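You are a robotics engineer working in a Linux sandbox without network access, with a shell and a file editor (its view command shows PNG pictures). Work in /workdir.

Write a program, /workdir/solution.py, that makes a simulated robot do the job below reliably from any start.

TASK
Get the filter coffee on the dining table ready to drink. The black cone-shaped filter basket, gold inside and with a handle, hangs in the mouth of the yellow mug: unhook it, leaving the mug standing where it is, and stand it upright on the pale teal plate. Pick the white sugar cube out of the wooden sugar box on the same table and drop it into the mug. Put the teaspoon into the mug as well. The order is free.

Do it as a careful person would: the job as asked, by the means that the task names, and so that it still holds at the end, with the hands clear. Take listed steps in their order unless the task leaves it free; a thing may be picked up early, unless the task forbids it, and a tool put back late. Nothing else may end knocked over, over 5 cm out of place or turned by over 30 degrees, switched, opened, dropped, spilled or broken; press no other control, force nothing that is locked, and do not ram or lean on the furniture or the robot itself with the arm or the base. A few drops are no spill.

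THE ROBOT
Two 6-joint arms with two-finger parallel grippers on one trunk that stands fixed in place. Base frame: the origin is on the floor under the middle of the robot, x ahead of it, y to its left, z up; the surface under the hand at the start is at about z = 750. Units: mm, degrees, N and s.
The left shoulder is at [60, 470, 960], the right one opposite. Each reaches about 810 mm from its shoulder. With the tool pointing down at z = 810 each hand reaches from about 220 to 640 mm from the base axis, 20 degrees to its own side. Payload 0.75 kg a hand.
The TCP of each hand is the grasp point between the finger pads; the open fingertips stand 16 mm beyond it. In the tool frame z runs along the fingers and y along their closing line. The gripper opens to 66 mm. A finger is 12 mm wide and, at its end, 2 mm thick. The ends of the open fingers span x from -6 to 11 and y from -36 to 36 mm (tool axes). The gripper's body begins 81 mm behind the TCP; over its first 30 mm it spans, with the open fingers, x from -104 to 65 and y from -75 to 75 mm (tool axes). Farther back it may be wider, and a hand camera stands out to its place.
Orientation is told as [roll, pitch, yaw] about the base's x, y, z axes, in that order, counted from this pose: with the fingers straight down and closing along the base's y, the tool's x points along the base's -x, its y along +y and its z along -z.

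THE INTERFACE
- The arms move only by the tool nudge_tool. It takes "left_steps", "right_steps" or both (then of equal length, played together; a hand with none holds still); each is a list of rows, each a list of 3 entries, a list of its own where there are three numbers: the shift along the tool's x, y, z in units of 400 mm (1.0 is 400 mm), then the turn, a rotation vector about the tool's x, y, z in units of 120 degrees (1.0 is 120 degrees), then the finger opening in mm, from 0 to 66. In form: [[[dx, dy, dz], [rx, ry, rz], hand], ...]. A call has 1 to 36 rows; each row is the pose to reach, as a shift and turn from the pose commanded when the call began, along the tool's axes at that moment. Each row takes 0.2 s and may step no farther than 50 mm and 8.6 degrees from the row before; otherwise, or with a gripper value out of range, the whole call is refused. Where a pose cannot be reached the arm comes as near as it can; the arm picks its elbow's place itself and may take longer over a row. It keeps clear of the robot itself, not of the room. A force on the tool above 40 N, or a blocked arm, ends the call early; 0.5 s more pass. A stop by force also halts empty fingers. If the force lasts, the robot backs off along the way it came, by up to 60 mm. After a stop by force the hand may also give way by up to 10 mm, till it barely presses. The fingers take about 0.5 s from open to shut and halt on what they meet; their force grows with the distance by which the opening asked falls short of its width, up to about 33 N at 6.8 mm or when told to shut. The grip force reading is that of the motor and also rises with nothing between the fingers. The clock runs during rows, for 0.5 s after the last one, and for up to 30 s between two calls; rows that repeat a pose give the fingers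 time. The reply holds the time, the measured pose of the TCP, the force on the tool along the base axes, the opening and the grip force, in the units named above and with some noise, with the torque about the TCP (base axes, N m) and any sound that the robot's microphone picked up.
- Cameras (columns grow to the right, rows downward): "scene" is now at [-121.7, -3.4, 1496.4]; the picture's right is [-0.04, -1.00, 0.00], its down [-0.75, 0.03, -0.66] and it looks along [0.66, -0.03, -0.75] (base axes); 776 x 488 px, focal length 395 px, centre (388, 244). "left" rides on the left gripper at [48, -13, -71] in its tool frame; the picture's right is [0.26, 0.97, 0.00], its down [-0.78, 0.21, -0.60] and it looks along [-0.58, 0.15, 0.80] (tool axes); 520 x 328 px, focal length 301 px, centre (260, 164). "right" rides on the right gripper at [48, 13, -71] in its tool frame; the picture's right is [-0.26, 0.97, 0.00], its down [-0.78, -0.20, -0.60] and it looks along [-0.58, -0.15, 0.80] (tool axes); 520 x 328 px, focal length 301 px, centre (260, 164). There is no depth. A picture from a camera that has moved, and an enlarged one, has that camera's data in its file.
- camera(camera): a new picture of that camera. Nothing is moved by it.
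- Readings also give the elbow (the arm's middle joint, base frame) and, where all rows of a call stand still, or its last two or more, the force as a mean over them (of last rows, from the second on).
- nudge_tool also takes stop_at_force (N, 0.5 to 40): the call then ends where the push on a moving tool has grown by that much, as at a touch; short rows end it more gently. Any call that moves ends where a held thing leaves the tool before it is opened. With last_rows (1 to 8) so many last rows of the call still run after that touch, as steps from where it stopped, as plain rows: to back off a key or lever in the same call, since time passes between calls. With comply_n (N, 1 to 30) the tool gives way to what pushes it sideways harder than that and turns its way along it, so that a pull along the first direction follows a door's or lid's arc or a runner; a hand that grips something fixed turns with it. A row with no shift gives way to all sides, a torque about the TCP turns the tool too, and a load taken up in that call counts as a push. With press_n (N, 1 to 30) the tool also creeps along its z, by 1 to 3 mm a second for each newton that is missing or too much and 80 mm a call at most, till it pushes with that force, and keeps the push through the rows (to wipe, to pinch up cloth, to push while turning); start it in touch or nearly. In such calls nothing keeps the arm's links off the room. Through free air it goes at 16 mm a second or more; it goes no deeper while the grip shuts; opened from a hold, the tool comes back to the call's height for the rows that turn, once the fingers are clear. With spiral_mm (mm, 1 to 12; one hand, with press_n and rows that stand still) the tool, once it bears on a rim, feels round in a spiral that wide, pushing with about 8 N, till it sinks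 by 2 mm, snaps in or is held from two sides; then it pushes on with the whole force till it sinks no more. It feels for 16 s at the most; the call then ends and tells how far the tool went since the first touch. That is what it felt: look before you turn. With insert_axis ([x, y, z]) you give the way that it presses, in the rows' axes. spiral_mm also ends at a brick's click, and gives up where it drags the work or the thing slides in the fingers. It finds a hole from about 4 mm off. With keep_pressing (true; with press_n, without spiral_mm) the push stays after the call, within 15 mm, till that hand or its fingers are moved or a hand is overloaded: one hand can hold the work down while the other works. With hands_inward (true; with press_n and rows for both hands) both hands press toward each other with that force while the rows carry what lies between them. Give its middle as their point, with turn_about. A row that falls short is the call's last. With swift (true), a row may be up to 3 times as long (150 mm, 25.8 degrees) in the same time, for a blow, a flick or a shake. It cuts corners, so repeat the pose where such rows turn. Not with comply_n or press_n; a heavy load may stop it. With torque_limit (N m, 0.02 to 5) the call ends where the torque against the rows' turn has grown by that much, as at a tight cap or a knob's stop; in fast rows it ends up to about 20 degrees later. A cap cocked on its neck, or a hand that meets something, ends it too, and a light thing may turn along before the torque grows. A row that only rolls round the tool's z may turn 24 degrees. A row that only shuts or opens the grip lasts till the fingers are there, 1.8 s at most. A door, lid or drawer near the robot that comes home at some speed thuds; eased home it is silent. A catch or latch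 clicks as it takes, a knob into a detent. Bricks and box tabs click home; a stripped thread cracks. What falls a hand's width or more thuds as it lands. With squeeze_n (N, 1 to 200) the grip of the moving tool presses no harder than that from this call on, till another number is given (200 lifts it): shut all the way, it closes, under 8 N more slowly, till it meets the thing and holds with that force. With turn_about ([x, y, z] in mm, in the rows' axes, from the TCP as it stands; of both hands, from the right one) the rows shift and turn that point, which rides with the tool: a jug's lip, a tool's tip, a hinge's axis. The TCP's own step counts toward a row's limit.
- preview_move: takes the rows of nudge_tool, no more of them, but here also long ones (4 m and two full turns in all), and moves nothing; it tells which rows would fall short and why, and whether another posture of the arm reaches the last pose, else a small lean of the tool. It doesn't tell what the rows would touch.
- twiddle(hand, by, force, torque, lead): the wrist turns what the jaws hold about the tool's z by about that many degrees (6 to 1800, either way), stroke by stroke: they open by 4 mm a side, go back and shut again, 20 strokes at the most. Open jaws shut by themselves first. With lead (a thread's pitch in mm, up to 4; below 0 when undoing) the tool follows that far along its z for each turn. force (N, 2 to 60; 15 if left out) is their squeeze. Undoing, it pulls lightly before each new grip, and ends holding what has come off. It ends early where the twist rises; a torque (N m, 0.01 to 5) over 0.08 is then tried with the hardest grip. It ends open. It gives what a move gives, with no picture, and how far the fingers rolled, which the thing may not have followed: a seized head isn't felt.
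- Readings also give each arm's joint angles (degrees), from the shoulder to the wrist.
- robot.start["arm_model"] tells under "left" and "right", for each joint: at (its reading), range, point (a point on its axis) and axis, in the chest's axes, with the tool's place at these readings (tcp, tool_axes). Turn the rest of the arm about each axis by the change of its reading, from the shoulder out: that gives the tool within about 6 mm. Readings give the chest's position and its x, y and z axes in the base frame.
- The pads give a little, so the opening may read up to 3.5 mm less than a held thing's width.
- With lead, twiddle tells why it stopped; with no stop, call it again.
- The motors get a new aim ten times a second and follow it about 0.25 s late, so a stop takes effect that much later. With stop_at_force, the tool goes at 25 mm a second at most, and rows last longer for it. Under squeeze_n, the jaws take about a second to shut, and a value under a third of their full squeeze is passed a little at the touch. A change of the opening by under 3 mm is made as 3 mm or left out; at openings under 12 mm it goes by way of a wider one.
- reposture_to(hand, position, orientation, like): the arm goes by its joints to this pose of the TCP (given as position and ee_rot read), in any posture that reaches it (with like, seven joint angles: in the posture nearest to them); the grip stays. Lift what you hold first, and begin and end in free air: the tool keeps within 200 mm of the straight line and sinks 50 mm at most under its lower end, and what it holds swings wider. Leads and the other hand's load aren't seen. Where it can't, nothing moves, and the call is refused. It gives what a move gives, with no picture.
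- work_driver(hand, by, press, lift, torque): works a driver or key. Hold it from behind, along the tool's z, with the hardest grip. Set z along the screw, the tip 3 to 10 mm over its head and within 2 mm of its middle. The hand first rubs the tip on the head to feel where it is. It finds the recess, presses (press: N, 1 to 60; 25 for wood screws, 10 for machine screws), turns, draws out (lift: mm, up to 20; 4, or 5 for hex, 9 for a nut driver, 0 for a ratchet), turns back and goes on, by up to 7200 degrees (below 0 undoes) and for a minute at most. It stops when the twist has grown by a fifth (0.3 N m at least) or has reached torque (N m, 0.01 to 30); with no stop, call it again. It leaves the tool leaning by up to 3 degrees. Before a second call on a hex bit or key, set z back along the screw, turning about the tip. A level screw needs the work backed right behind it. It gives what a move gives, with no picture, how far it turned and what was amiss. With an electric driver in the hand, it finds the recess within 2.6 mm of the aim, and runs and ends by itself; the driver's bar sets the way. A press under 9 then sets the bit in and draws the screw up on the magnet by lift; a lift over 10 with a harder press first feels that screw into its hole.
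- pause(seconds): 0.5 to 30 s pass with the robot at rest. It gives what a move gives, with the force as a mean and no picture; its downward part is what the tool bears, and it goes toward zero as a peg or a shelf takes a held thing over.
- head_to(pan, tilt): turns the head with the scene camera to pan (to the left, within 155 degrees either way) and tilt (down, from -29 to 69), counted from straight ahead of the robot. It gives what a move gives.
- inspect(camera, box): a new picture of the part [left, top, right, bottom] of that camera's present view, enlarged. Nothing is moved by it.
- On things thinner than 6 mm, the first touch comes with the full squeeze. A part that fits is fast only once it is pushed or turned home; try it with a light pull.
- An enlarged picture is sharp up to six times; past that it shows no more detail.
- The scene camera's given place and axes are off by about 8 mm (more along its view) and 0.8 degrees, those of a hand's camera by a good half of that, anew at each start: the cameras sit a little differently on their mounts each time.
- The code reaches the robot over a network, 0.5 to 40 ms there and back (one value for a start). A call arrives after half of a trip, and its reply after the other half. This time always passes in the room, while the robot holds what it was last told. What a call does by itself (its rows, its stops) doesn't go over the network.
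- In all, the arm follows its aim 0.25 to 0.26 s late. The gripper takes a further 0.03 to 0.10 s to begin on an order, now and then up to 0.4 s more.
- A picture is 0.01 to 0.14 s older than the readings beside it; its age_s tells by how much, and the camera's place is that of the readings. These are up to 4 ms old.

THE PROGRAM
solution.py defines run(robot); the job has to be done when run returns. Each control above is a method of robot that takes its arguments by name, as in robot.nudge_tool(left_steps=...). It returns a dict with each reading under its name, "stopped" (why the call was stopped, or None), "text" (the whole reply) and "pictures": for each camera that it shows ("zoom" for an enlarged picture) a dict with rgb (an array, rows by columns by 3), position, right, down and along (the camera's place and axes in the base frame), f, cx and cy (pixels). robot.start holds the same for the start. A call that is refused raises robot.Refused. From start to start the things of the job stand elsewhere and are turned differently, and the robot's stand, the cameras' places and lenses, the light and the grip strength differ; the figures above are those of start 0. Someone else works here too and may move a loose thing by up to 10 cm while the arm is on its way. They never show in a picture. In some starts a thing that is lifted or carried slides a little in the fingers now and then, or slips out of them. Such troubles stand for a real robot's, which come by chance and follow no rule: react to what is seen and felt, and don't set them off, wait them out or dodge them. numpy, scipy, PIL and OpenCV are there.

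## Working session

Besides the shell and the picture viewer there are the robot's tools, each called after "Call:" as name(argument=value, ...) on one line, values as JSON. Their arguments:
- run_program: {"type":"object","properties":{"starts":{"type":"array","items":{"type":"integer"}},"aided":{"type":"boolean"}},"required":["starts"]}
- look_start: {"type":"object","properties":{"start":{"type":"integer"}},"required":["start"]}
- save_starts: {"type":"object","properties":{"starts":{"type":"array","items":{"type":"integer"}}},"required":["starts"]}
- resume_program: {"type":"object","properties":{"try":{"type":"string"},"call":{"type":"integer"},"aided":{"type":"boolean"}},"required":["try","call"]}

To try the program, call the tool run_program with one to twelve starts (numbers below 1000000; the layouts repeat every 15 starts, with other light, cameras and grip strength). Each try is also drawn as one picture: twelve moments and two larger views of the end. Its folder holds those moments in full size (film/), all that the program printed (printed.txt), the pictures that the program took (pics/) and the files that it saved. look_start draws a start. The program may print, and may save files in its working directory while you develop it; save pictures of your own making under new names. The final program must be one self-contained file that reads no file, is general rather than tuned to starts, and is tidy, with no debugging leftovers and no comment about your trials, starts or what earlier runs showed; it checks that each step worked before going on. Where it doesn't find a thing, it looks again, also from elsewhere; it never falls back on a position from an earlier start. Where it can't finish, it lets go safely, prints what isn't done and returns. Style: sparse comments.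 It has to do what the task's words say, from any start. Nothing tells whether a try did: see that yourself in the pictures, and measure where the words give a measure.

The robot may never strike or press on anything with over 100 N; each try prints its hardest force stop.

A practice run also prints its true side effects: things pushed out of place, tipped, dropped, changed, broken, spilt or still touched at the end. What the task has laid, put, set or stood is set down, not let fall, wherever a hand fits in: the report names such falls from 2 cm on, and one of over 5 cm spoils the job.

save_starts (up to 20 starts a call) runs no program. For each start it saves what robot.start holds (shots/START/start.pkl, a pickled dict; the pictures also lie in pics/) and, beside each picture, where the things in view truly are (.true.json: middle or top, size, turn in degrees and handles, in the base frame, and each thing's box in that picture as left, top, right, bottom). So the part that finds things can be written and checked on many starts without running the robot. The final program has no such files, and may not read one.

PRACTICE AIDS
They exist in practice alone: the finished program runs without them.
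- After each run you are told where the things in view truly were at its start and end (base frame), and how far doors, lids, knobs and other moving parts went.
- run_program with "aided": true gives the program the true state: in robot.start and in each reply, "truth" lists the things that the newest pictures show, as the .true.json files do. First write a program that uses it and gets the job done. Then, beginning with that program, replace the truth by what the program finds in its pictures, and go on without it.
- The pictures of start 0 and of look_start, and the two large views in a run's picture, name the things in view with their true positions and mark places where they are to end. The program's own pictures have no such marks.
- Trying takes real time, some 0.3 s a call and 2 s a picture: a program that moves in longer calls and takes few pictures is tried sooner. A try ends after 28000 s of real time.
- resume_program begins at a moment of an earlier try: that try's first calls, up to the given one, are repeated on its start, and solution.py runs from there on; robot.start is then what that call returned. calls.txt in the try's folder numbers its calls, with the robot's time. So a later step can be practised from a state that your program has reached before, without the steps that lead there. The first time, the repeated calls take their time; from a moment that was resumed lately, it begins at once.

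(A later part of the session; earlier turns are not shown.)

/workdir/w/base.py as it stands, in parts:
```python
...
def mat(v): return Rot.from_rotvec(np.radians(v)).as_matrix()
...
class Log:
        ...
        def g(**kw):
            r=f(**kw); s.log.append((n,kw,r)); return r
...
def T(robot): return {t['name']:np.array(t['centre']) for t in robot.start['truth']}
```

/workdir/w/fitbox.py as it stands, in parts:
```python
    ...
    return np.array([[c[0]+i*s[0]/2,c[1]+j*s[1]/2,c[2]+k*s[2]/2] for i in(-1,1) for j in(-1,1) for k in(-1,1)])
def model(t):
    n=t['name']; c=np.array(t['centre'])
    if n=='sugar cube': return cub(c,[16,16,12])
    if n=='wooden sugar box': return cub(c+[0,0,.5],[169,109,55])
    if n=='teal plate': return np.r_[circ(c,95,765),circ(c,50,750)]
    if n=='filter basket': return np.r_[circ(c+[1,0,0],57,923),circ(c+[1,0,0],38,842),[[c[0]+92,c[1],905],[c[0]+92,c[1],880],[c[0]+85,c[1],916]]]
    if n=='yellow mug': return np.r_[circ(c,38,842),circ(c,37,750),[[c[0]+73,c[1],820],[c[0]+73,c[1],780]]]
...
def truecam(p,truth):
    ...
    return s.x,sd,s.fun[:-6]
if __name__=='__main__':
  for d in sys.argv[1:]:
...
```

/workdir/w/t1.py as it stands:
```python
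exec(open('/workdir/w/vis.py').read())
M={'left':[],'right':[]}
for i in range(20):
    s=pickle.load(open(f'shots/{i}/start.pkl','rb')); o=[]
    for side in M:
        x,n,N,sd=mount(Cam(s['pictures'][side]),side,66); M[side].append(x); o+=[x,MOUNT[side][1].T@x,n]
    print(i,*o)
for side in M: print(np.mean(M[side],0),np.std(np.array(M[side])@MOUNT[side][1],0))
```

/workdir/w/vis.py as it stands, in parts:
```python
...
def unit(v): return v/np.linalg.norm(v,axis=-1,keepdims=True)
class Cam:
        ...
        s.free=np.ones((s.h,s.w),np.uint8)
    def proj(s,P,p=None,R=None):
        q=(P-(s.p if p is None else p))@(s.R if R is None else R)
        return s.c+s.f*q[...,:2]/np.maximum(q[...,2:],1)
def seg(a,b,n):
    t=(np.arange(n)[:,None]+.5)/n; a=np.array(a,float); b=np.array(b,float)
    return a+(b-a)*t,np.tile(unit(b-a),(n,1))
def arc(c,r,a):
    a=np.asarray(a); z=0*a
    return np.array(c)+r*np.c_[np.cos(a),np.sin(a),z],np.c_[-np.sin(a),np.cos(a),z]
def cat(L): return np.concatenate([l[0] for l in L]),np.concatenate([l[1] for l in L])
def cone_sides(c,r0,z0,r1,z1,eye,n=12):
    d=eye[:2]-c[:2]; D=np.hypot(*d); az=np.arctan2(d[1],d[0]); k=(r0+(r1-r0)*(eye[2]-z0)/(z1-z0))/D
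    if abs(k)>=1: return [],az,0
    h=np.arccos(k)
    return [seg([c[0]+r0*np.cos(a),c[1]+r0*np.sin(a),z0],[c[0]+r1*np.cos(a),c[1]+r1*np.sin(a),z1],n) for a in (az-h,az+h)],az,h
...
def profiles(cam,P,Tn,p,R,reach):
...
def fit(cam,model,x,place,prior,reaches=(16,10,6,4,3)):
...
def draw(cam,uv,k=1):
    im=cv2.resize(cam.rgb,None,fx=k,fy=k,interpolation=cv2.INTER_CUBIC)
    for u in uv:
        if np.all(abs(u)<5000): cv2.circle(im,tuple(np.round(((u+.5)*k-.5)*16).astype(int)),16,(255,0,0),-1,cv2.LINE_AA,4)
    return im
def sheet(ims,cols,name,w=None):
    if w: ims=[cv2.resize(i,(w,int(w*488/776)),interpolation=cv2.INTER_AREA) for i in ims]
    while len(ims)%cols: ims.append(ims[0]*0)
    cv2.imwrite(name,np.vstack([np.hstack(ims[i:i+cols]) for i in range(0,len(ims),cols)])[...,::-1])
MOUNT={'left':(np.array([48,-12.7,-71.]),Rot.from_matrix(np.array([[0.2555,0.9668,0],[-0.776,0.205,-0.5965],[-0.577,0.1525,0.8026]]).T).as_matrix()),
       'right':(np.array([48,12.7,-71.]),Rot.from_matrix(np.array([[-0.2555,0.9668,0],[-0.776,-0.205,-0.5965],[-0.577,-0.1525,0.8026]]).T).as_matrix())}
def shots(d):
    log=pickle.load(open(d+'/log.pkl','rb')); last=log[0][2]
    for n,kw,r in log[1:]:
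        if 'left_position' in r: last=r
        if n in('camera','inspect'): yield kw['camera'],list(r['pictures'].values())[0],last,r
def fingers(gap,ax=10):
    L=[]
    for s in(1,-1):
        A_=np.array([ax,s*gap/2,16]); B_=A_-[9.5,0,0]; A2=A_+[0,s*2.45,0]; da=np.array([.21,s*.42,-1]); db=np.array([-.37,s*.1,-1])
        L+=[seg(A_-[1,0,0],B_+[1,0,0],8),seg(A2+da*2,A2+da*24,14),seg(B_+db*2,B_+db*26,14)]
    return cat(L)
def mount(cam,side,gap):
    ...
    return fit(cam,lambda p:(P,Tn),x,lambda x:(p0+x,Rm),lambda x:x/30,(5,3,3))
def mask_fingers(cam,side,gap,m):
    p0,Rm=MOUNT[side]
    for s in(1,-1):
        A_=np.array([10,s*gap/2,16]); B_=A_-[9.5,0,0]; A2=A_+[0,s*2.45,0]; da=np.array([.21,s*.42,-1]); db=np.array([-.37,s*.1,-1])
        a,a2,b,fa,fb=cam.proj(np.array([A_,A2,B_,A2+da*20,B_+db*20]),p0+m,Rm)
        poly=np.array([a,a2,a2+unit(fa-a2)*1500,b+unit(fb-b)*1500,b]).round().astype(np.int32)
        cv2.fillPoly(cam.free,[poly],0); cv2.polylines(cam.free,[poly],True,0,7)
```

View /workdir/w/a.png

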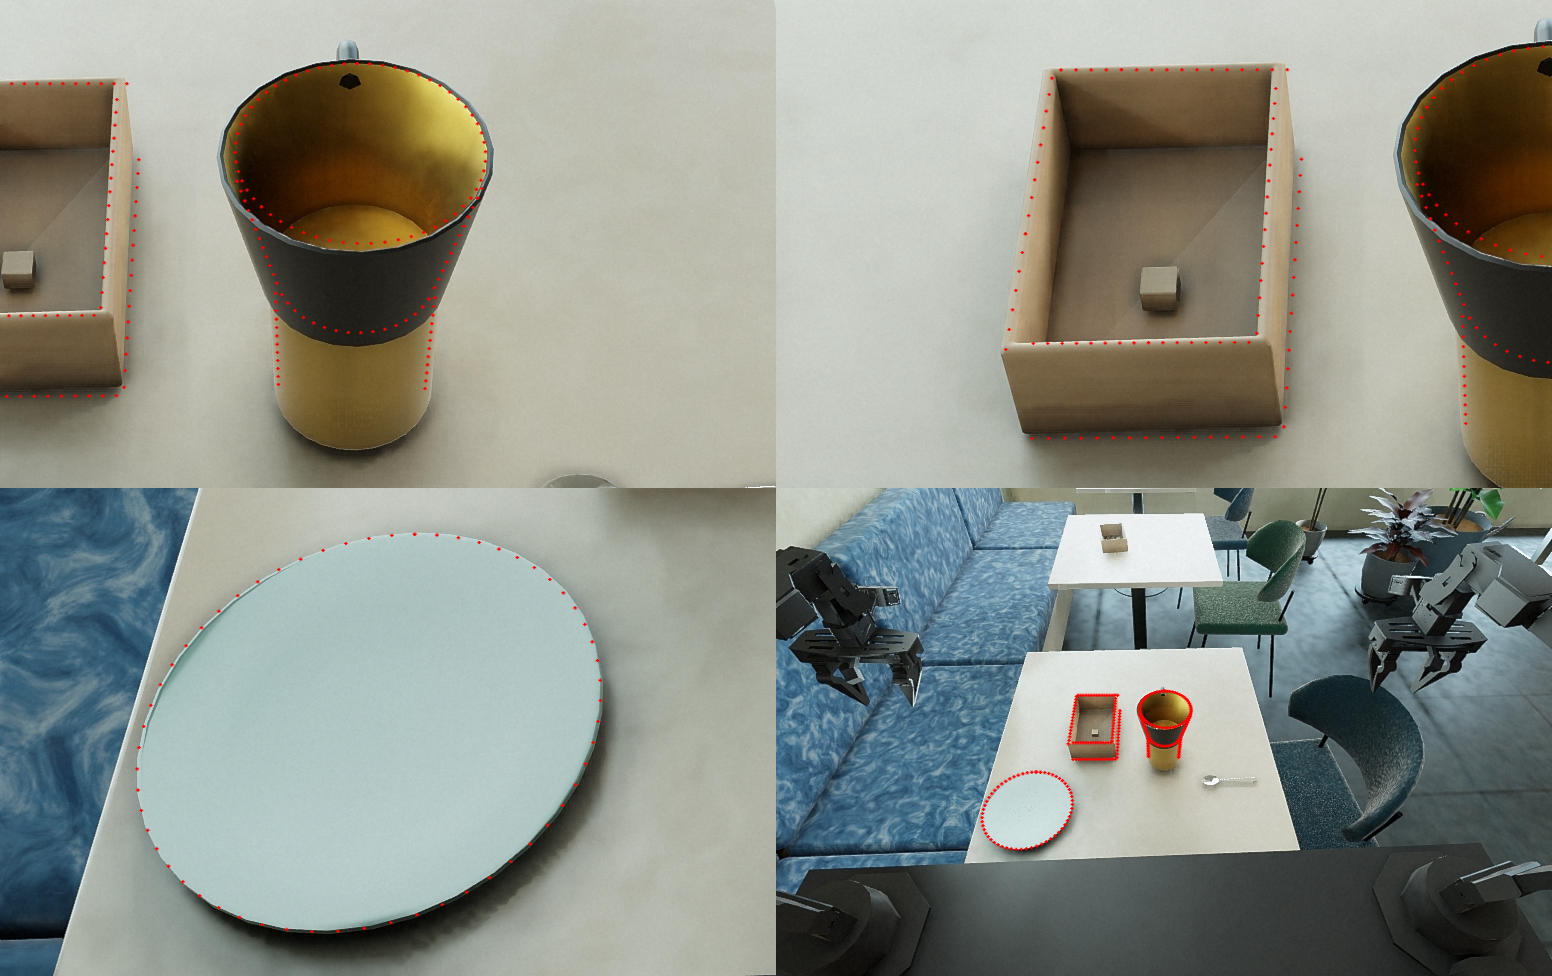

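```bash
cd /workdir; cat > w/t1b.py <<'EOF'
exec(open('/workdir/w/vis.py').read())
ims=[]
for i in range(3):
    s=pickle.load(open(f'shots/{i}/start.pkl','rb'))
    for side in MOUNT:
        cam=Cam(s['pictures'][side]); x,n,N,sd=mount(cam,side,66); p0,Rm=MOUNT[side]
        ims.append(draw(cam,cam.proj(fingers(66)[0],p0+x,Rm)))
sheet(ims,3,'w/b.png')
EOF
python3 w/t1b.py
cat > w/t3.py <<'EOF'
exec(open('/workdir/w/vis.py').read())
np.set_printoptions(precision=2)
import json
def load(f):
    p=json.load(open(f+'.json')); p['rgb']=cv2.imread(f+'.png')[...,::-1].copy(); return Cam(p)
cams=[load(f'runs/002_start0/pics/00{k}_zoom') for k in (4,5,7)]
names='ro ri zt rb zb mr mb bx by  tl tw il iw fl fw bt pr pz'.split()
g0=np.array([57,55,923,41,842,38,36,475,-30, 85,55,78,48,81,51,805,95,765.5]); gs=np.array([.3,2,.5,5,1,.3,3,.7,.5, .5,.5,4,4,5,5,.5,.3,1.5])
def models(g,eye):
    d=dict(zip(names,g)); c=np.array([d['bx'],d['by'],0]); L=[]
    L.append(arc(c+[0,0,d['zt']],d['ri'],np.linspace(0,2*np.pi,60)))
    L.append(arc(c+[0,0,d['zt']],d['ro'],np.linspace(-1.7,1.7,30)))
    s,az,h=cone_sides(c,d['rb'],d['zb'],d['ro'],d['zt'],eye); L+=s
    L.append(arc(c+[0,0,d['zb']],d['rb'],az+np.linspace(-h,h,16)*.9))
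    s,az,h=cone_sides(c,d['mr'],762,d['mr'],825,eye); L+=s
    L.append(arc(c+[0,0,751],d['mb'],az+np.linspace(-h,h,16)*.9))
    B=[]; c=np.array([555,140.])
    def pt(a,l,w,z): return [c[0]+a[0]*l,c[1]+a[1]*w,z]
    o=lambda a:pt(a,d['tl'],d['tw'],d['bt']); i=lambda a:pt(a,d['il'],d['iw'],d['bt']); f=lambda a:pt(a,d['fl'],d['fw'],750)
    B+=[seg(o((1,1)),o((1,-1)),14),seg(o((1,1)),o((-1,1)),14),seg(o((-1,1)),f((-1,1)),10),seg(f((-1,1)),f((-1,-1)),14),seg(f((-1,-1)),f((1,-1)),14),seg(i((-1,1)),i((-1,-1)),14),seg(i((1,-1)),i((-1,-1)),14),seg(f((1,-1)),o((1,-1)),8)]
    return [cat(L),cat(B),arc([328,269,d['pz']],d['pr'],np.linspace(0,2*np.pi,60))]
x=np.r_[np.zeros(6),g0]; cam=cams[0]
place=lambda x:(cam.p+x[:3],mat(x[3:6])@cam.R)
# start from the truth boxes
exec(open('w/fitbox.py').read().split("if __name__")[0].replace('def proj','def projb').replace('uv=proj','uv=projb').replace('def model','def modelb').replace('model(t)','modelb(t)').replace('def modelbb','def modelb'))
s0=pickle.load(open('shots/0/start.pkl','rb')); x[:6]=truecam(s0['pictures']['scene'],json.load(open('shots/0/pics/000_scene.true.json'))['things'])[0]; print(x[:6])
for reach in(10,8,6,5,4,3,3):
    M=[]
    for c,(P,Tn) in zip(cams,models(x[6:],cam.p)):
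        uv,n,st,ok=profiles(c,P,Tn,*place(x),reach)
        k=np.clip(st.argmax(1),1,2*reach-1); j=np.arange(len(k)); a,b,cc=st[j,k-1],st[j,k],st[j,k+1]
        M.append((uv+(k-reach+np.clip((a-cc)/(2*(a-2*b+cc)-1e-9),-.5,.5))[:,None]*n,n,ok))
    def res(x):
        return np.r_[np.concatenate([(((c.proj(P,*place(x))-t)*n).sum(1))[ok] for c,(P,_),(t,n,ok) in zip(cams,models(x[6:],cam.p),M)]),x[:3]/10,x[3:6]/.8,(x[6:]-g0)/gs]
    s=least_squares(res,x,loss='cauchy',f_scale=reach/3); x=s.x
print(x[:6],{k:round(v,1) for k,v in zip(names,x[6:].tolist())},np.median(abs(s.fun)))
sheet([draw(c,c.proj(P,*place(x))) for c,(P,_) in zip(cams,models(x[6:],cam.p))][:2],2,'w/a.png')
EOF
python3 w/t3.py
```

```text
[32.4  3.4 61.1 -1.7  2.9  1.3]
[-0.3  2.8 21.4 -0.3  0.4 -0.2] {'ro': 57.3, 'ri': 57.2, 'zt': 919.6, 'rb': 43.9, 'zb': 839.7, 'mr': 38.4, 'mb': 38.3, 'bx': 464.5, 'by': -29.8, 'tl': 87.8, 'tw': 53.5, 'il': 74.4, 'iw': 48.0, 'fl': 84.7, 'fw': 54.4, 'bt': 798.2, 'pr': 94.6, 'pz': 766.4} 0.307551247462923
```

View /workdir/w/a.png

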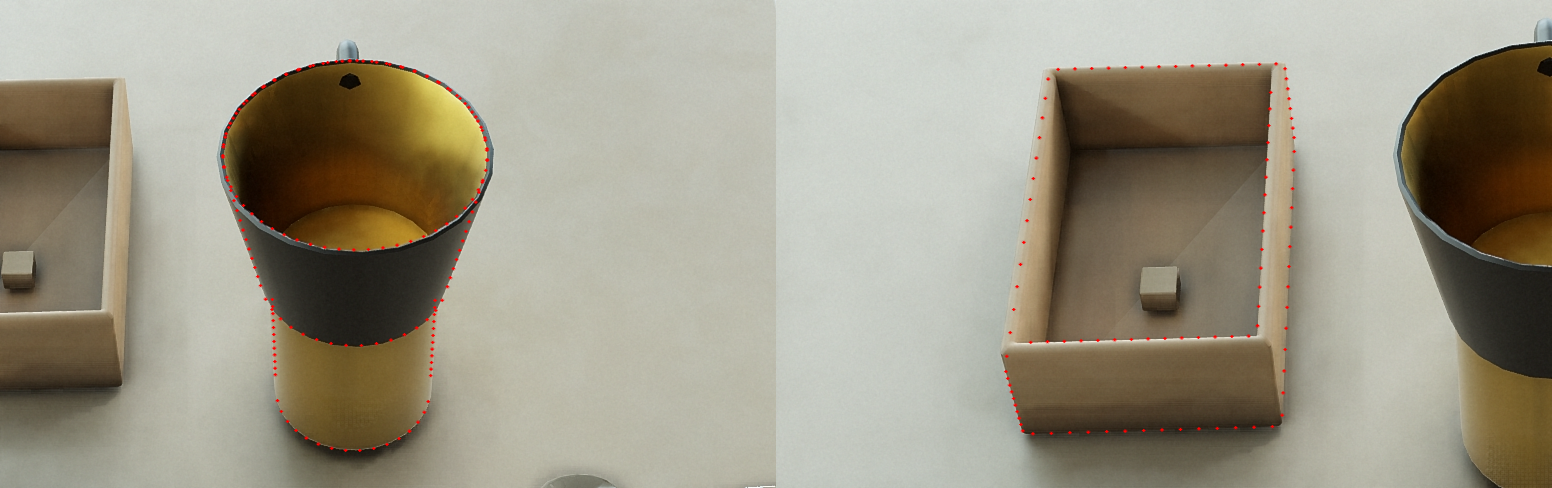

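View /workdir/w/b.png

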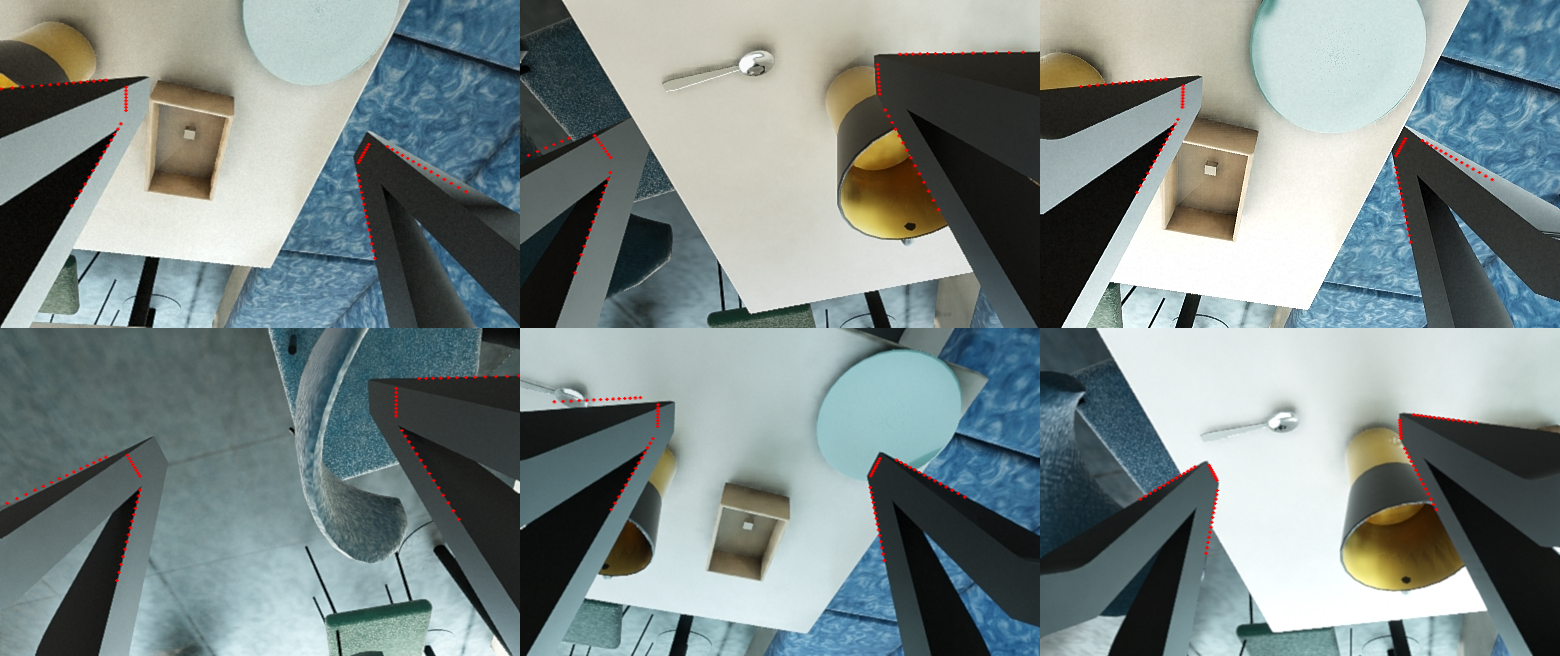

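```bash
cd /workdir; sed -i 's/38,36,475,-30/38,37,457.5,-30/; s/.3,3,.7,.5/.3,3,3,.5/' w/t3.py; sed -i "s/if n=='filter basket': return/if n in('filter basket','yellow mug'): c=c-[17.5,0,0]\n    if n=='filter basket': return/" w/fitbox.py; python3 w/t3.py
cat > w/fing3.py <<'EOF'
exec(open('/workdir/w/vis.py').read())
np.set_printoptions(precision=3)
def hole(g,gap):
    L=[]
    for s in(1,-1):
        H=np.array([g[0],s*(gap/2+g[1]),g[2]]); d1=np.array([g[3],s*g[4],-1]); d2=np.array([g[5],s*g[6],-1])
        L+=[seg(H+d1*2,H+d1*16,10),seg(H+d2*2,H+d2*16,10)]
    return cat(L)
mm=[np.array(v) for v in([-10.12,4.04,12.79],[-5.18,-2.77,0.89],[1.12,0.9,-1.64])]
data=[]
for i,d in enumerate(('runs/004_start0','runs/004_start1','runs/004_start6')):
    S=[s for s in shots(d) if s[0]=='right']
    for c,p,last,r in S[6:9]: data.append((i,Cam(p),last['right_finger_gap']))
p0,Rm=MOUNT['right']; cam=data[0][1]
def r0(g):
    H=np.array([[g[0],s*(33+g[1]),g[2]] for s in(1,-1)]); return (cam.proj(H,p0+mm[0],Rm)-[[387,109],[89,177]]).ravel()
h=least_squares(r0,[3,1,4.]).x; print(h)
x=np.r_[h,-.37,.1,.21,.1]
for reach in(8,6,5,3,3):
    M=[]
    for i,cam,gap in data:
        P,Tn=hole(x,gap); uv,n,st,ok=profiles(cam,P,Tn,p0+mm[i],Rm,reach)
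        k=np.clip(st.argmax(1),1,2*reach-1); j=np.arange(len(k)); a,b,c=st[j,k-1],st[j,k],st[j,k+1]
        M.append((uv+(k-reach+np.clip((a-c)/(2*(a-2*b+c)-1e-9),-.5,.5))[:,None]*n,n,ok))
    def res(x):
        return np.concatenate([(((cam.proj(hole(x,gap)[0],p0+mm[i],Rm)-t)*n).sum(1))[ok] for (i,cam,gap),(t,n,ok) in zip(data,M)])
    s=least_squares(res,x,loss='cauchy',f_scale=reach/4); x=s.x; print(x,np.median(abs(s.fun)))
sheet([draw(cam,cam.proj(hole(x,gap)[0],p0+mm[i],Rm)) for i,cam,gap in data[::3]],3,'w/b.png')
EOF
python3 w/fing3.py
```

```text
[-1.8 -4.3 21.2 -0.   0.3  0.1]
[-0.3  3.  21.1 -0.3  0.4 -0.2] {'ro': 57.3, 'ri': 57.2, 'zt': 919.7, 'rb': 43.9, 'zb': 839.7, 'mr': 38.4, 'mb': 38.2, 'bx': 464.2, 'by': -29.7, 'tl': 87.8, 'tw': 53.5, 'il': 74.5, 'iw': 48.0, 'fl': 84.8, 'fw': 54.4, 'bt': 798.0, 'pr': 94.6, 'pz': 766.3} 0.3136184445469473
[ 3.826  2.077 -1.428]
[ 3.853  1.983 -1.342 -0.382  0.113  0.172  0.121] 0.3419615871426559
[ 3.847  1.979 -1.394 -0.383  0.114  0.174  0.122] 0.2806928830670082
[ 3.83   1.994 -1.362 -0.38   0.112  0.176  0.12 ] 0.2741186175653424
[ 3.763  2.037 -1.359 -0.373  0.108  0.194  0.108] 0.23473394874877862
[ 3.764  2.039 -1.344 -0.372  0.108  0.193  0.108] 0.23124864252439745
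```

View /workdir/w/a.png

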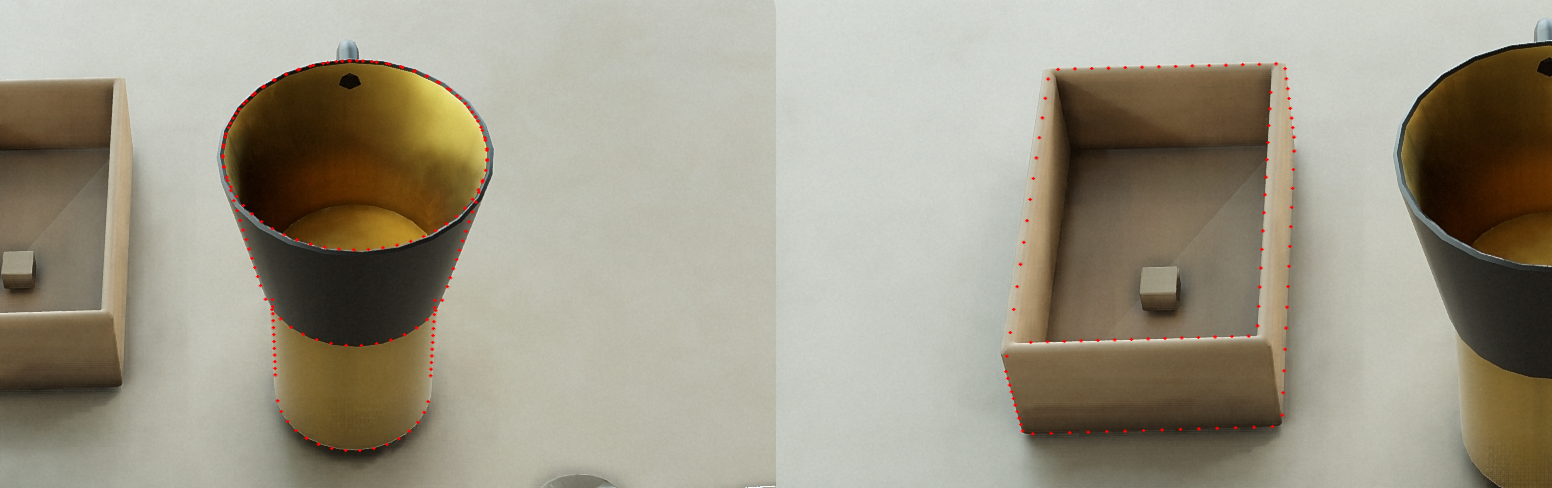

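View /workdir/w/b.png

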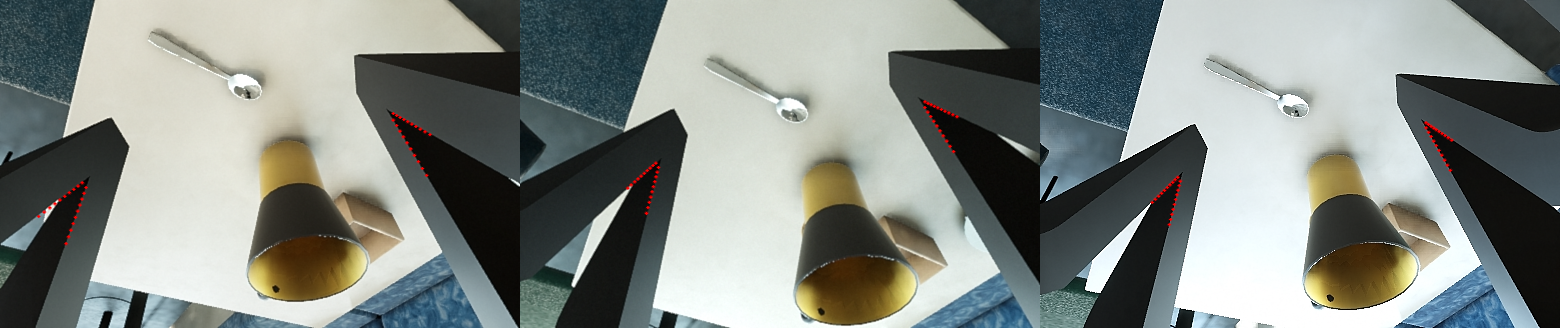

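```bash
cd /workdir; python3 - <<'EOF'
s=open('w/vis.py').read()
a=s.index("def fingers("); b=s.index("def mask_fingers")
s=s[:a]+'''def fingers(gap):
    L=[]; inside=[]
    for s in(1,-1):
        A_=np.array([10,s*gap/2,16]); B_=A_-[9.5,0,0]; A2=A_+[0,s*2.45,0]; da=np.array([.21,s*.42,-1]); db=np.array([-.37,s*.1,-1])
        H=np.array([3.76,s*(gap/2+2.04),-1.34]); dc=np.array([.193,s*.108,-1])
        L+=[seg(A_-[1,0,0],B_+[1,0,0],8),seg(A2+da*2,A2+da*24,14),seg(B_+db*2,B_+db*26,14),seg(H+db*2,H+db*14,8),seg(H+dc,H+dc*8,6)]
    return cat(L)
def mount(cam,side,gap):
    p0,Rm=MOUNT[side]; P,Tn=fingers(gap)
    lum=cv2.GaussianBlur(cam.img.mean(-1),(0,0),1.2)
    g=np.array([(a,b,c) for a in np.arange(-12,12.1,1) for b in np.arange(-12,12.1,1) for c in np.arange(-30,30.1,2)])@Rm.T
    uv=cam.proj(P[None]-g[:,None],p0,Rm); t=unit(cam.proj(P+Tn,p0,Rm)-cam.proj(P,p0,Rm)); n=np.c_[-t[:,1],t[:,0]]
    a,b=[cv2.remap(lum,(uv+k*n).astype(np.float32),None,cv2.INTER_LINEAR,borderMode=cv2.BORDER_REPLICATE) for k in(2,-2)]
    x=g[np.clip(abs(a-b),0,.25).sum(1).argmax()]
    return fit(cam,lambda p:(P,Tn),x,lambda x:(p0+x,Rm),lambda x:x/30,(5,3,3))
'''+s[b:]
open('w/vis.py','w').write(s)
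EOF
python3 w/t1.py
cat > w/t4.py <<'EOF'
exec(open('/workdir/w/vis.py').read())
import json
np.set_printoptions(precision=2)
names='mx ro zt rb mr px pz bl bw bt bx'.split(); g0=np.array([-17,57,923,41,38,0,765,85,55,805,0.])
def circ(c,r,z): return arc([c[0],c[1],z],r,np.arange(60)*np.pi/30)[0]
def M(t,d):
    n=t['name']; c=np.array(t['centre'])
    if n=='sugar cube': return np.array([c+[8*i,8*j,6*k] for i in(-1,1) for j in(-1,1) for k in(-1,1)]),[0,1,2,3]
    if n=='wooden sugar box': return np.array([[c[0]+d['bx']+d['bl']*i,c[1]+d['bw']*j,k] for i in(-1,1) for j in(-1,1) for k in(750,d['bt'])]),[0,1,2,3]
    if n=='teal plate': return circ(c,95,d['pz']),[0,1,2,3]
    if n=='filter basket': return np.r_[circ(c+[1+d['mx'],0,0],d['ro'],d['zt']),circ(c+[1+d['mx'],0,0],d['rb'],842)],[0,2,3]
    if n=='yellow mug': return np.r_[circ(c+[d['mx'],0,0],d['mr'],842),circ(c+[d['mx'],0,0],d['mr'],750)],[0,2,3]
D=[]
for i in range(20):
    s=pickle.load(open(f'shots/{i}/start.pkl','rb')); D.append((Cam(s['pictures']['scene']),[t for t in json.load(open(f'shots/{i}/pics/000_scene.true.json'))['things'] if 'box' in t and t['name']!='teaspoon']))
def res(x):
    d=dict(zip(names,x)); o=[(x[:len(g0)]-g0)/10]
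    for k,(cam,T_) in enumerate(D):
        e=x[len(g0)+6*k:][:6]
        for t in T_:
            P,idx=M(t,d); uv=cam.proj(P,cam.p+e[:3],mat(e[3:])@cam.R)+.5
            o.append(((np.r_[uv.min(0),uv.max(0)]-t['box'])/.3)[idx])
        o+=[e[:3]/12,e[3:]/.8]
    return np.concatenate(o)
s=least_squares(res,np.r_[g0,np.zeros(120)],loss='soft_l1',max_nfev=25); print({k:round(v,1) for k,v in zip(names,s.x.tolist())},s.fun.std())
E=s.x[len(g0):].reshape(-1,6); print(np.array([np.r_[c.R.T@e[:3],c.R.T@e[3:]] for (c,_),e in zip(D,E)]).round(1))
EOF
python3 w/t4.py
```

```text
0 [-0.3  1.2  5.9] [ 1.1 -3.   5.1] 97 [-10.1   4.   12.4] [ 6.4 -0.4 15.2] 91
1 [ 1.6 -0.8 -1. ] [-0.3 -0.8 -1.8] 93 [-5.1 -2.8  0.3] [-1.4  4.4  3.6] 94
2 [0.9 1.3 0.1] [ 1.4 -0.5 -0.2] 92 [ 6.3 -0.5 -3.7] [-2.1 -2.6 -6.5] 96
3 [-1.8  1.2  2.9] [ 0.7 -0.1  3.6] 95 [ 0.6 -1.  -0.5] [-1.1  0.  -0.7] 76
4 [-2.1 -3.2  3.8] [-3.7 -1.3  3.8] 100 [ 3.7 -0.1  1.6] [-1.  -3.9 -0.8] 99
5 [11.1  0.9 -6.2] [  3.7  -4.8 -11.2] 78 [-1.9 -3.5 -0.8] [-2.9  2.6  0.9] 100
6 [-1.6  2.5 11.5] [ 2.  -5.2 10.5] 100 [ 1.1  0.9 -1.9] [ 0.6  0.1 -2.3] 100
7 [-1.6  4.4  5.2] [ 3.9 -0.9  5.8] 98 [-2.6  1.5  0.6] [2.1 1.4 1.7] 97
8 [4.5 1.3 3.3] [ 2.4 -5.1  0.2] 100 [ 0.6  3.8 -2.8] [ 3.5  0.4 -3.2] 100
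9 [12.  -2.1 -5.2] [  1.   -6.6 -11.4] 100 [ 6.2 -1.5  1.8] [-3.  -5.6 -1.9] 100
10 [ 3.1 -3.4  0.7] [-2.5 -3.5 -1.8] 100 [-4.  -1.2  8.6] [-0.2 -1.8  9.4] 100
11 [-3.1  0.8  7.4] [ 0.  -1.8  7.9] 91 [-1.1 -2.8 -3.4] [-2.5  3.5 -1.7] 100
12 [ 3.5  1.1 -4.2] [ 1.9  0.  -5.2] 82 [ 6.2 -1.1  1.5] [-2.7 -5.4 -2.2] 96
13 [0.8 4.1 9.4] [ 4.2 -5.4  7.7] 79 [ 6.3  4.8 -9.8] [  3.   -0.  -12.3] 77
14 [-5.8 -2.2  5.4] [-3.6  0.8  7.4] 85 [ 9.4  2.1 -3. ] [-0.4 -6.  -8.1] 88
15 [ 1.4 -0.5 -9.2] [-0.1  4.3 -8.3] 99 [ 4.2 -1.9  4.6] [-2.9 -5.6  1.6] 100
16 [4.7 1.1 0.9] [ 2.3 -3.9 -1.8] 100 [ 1.8 -5.   7.8] [-5.3 -5.   6. ] 99
17 [-4.4  2.1 12.3] [ 0.9 -3.4 12.7] 88 [ 1.5  2.8 -5.3] [ 2.3  1.5 -5.6] 100
18 [2.7 5.  3.7] [ 5.5 -3.3  2.2] 77 [-4.6 -5.8  1. ] [-4.4  4.1  4.4] 71
19 [ 3.  -1.4  3.6] [-0.6 -4.8  1. ] 99 [3.6 0.4 2. ] [-0.5 -4.1 -0.5] 91
[1.4 0.7 2.5] [2.4 2.6 6.6]
[ 1.1 -0.3  0.5] [2.8 3.4 6. ]
{'mx': -10.9, 'ro': 59.4, 'zt': 925.7, 'rb': 46.1, 'mr': 37.7, 'px': -0.0, 'pz': 766.8, 'bl': 84.1, 'bw': 54.3, 'bt': 803.1, 'bx': -0.5} 2.067911863404461
[[  2.6 -12.7 -13.7  -0.4   0.    0.2]
 [  8.7   1.3 -13.   -0.4  -1.   -0.2]
 [ -7.1  -5.5  13.7  -0.3  -0.4  -0.2]
 [ 11.6 -13.6   2.2  -0.6   0.1   0.1]
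 [  8.6  -5.4  22.6  -1.   -0.   -0.1]
 [ 19.2 -19.  -14.2  -0.5  -0.9  -0.2]
 [  3.6 -14.  -11.3  -1.    0.3   0.8]
 [ 10.   -7.9   1.1  -0.3  -0.2   0.1]
 [  1.6 -10.6  -3.6  -0.7  -0.   -0. ]
 [  6.1  -7.   -4.9  -0.2  -0.    0.2]
 [ -3.7 -10.6  -0.   -0.4  -0.3   0.1]
 [  4.7  -8.8  -0.6   0.1  -0.6   0.1]
 [ -3.2   1.5 -13.7  -0.3  -0.5   0.3]
 [  5.6  -9.3   5.8  -0.1  -0.6   0.2]
 [  1.7  -0.   -6.9  -0.3  -0.4   0.8]
 [  2.   -6.2  -4.3  -0.2  -0.6  -0.4]
 [  7.7  -5.5  -4.4  -0.5   0.1   0. ]
 [  5.4 -20.2 -19.   -0.2  -0.1   0.8]
 [  3.5  -2.   -3.4  -0.7   0.   -0.3]
 [  4.    1.2  -2.3  -0.2  -1.    1.4]]
```

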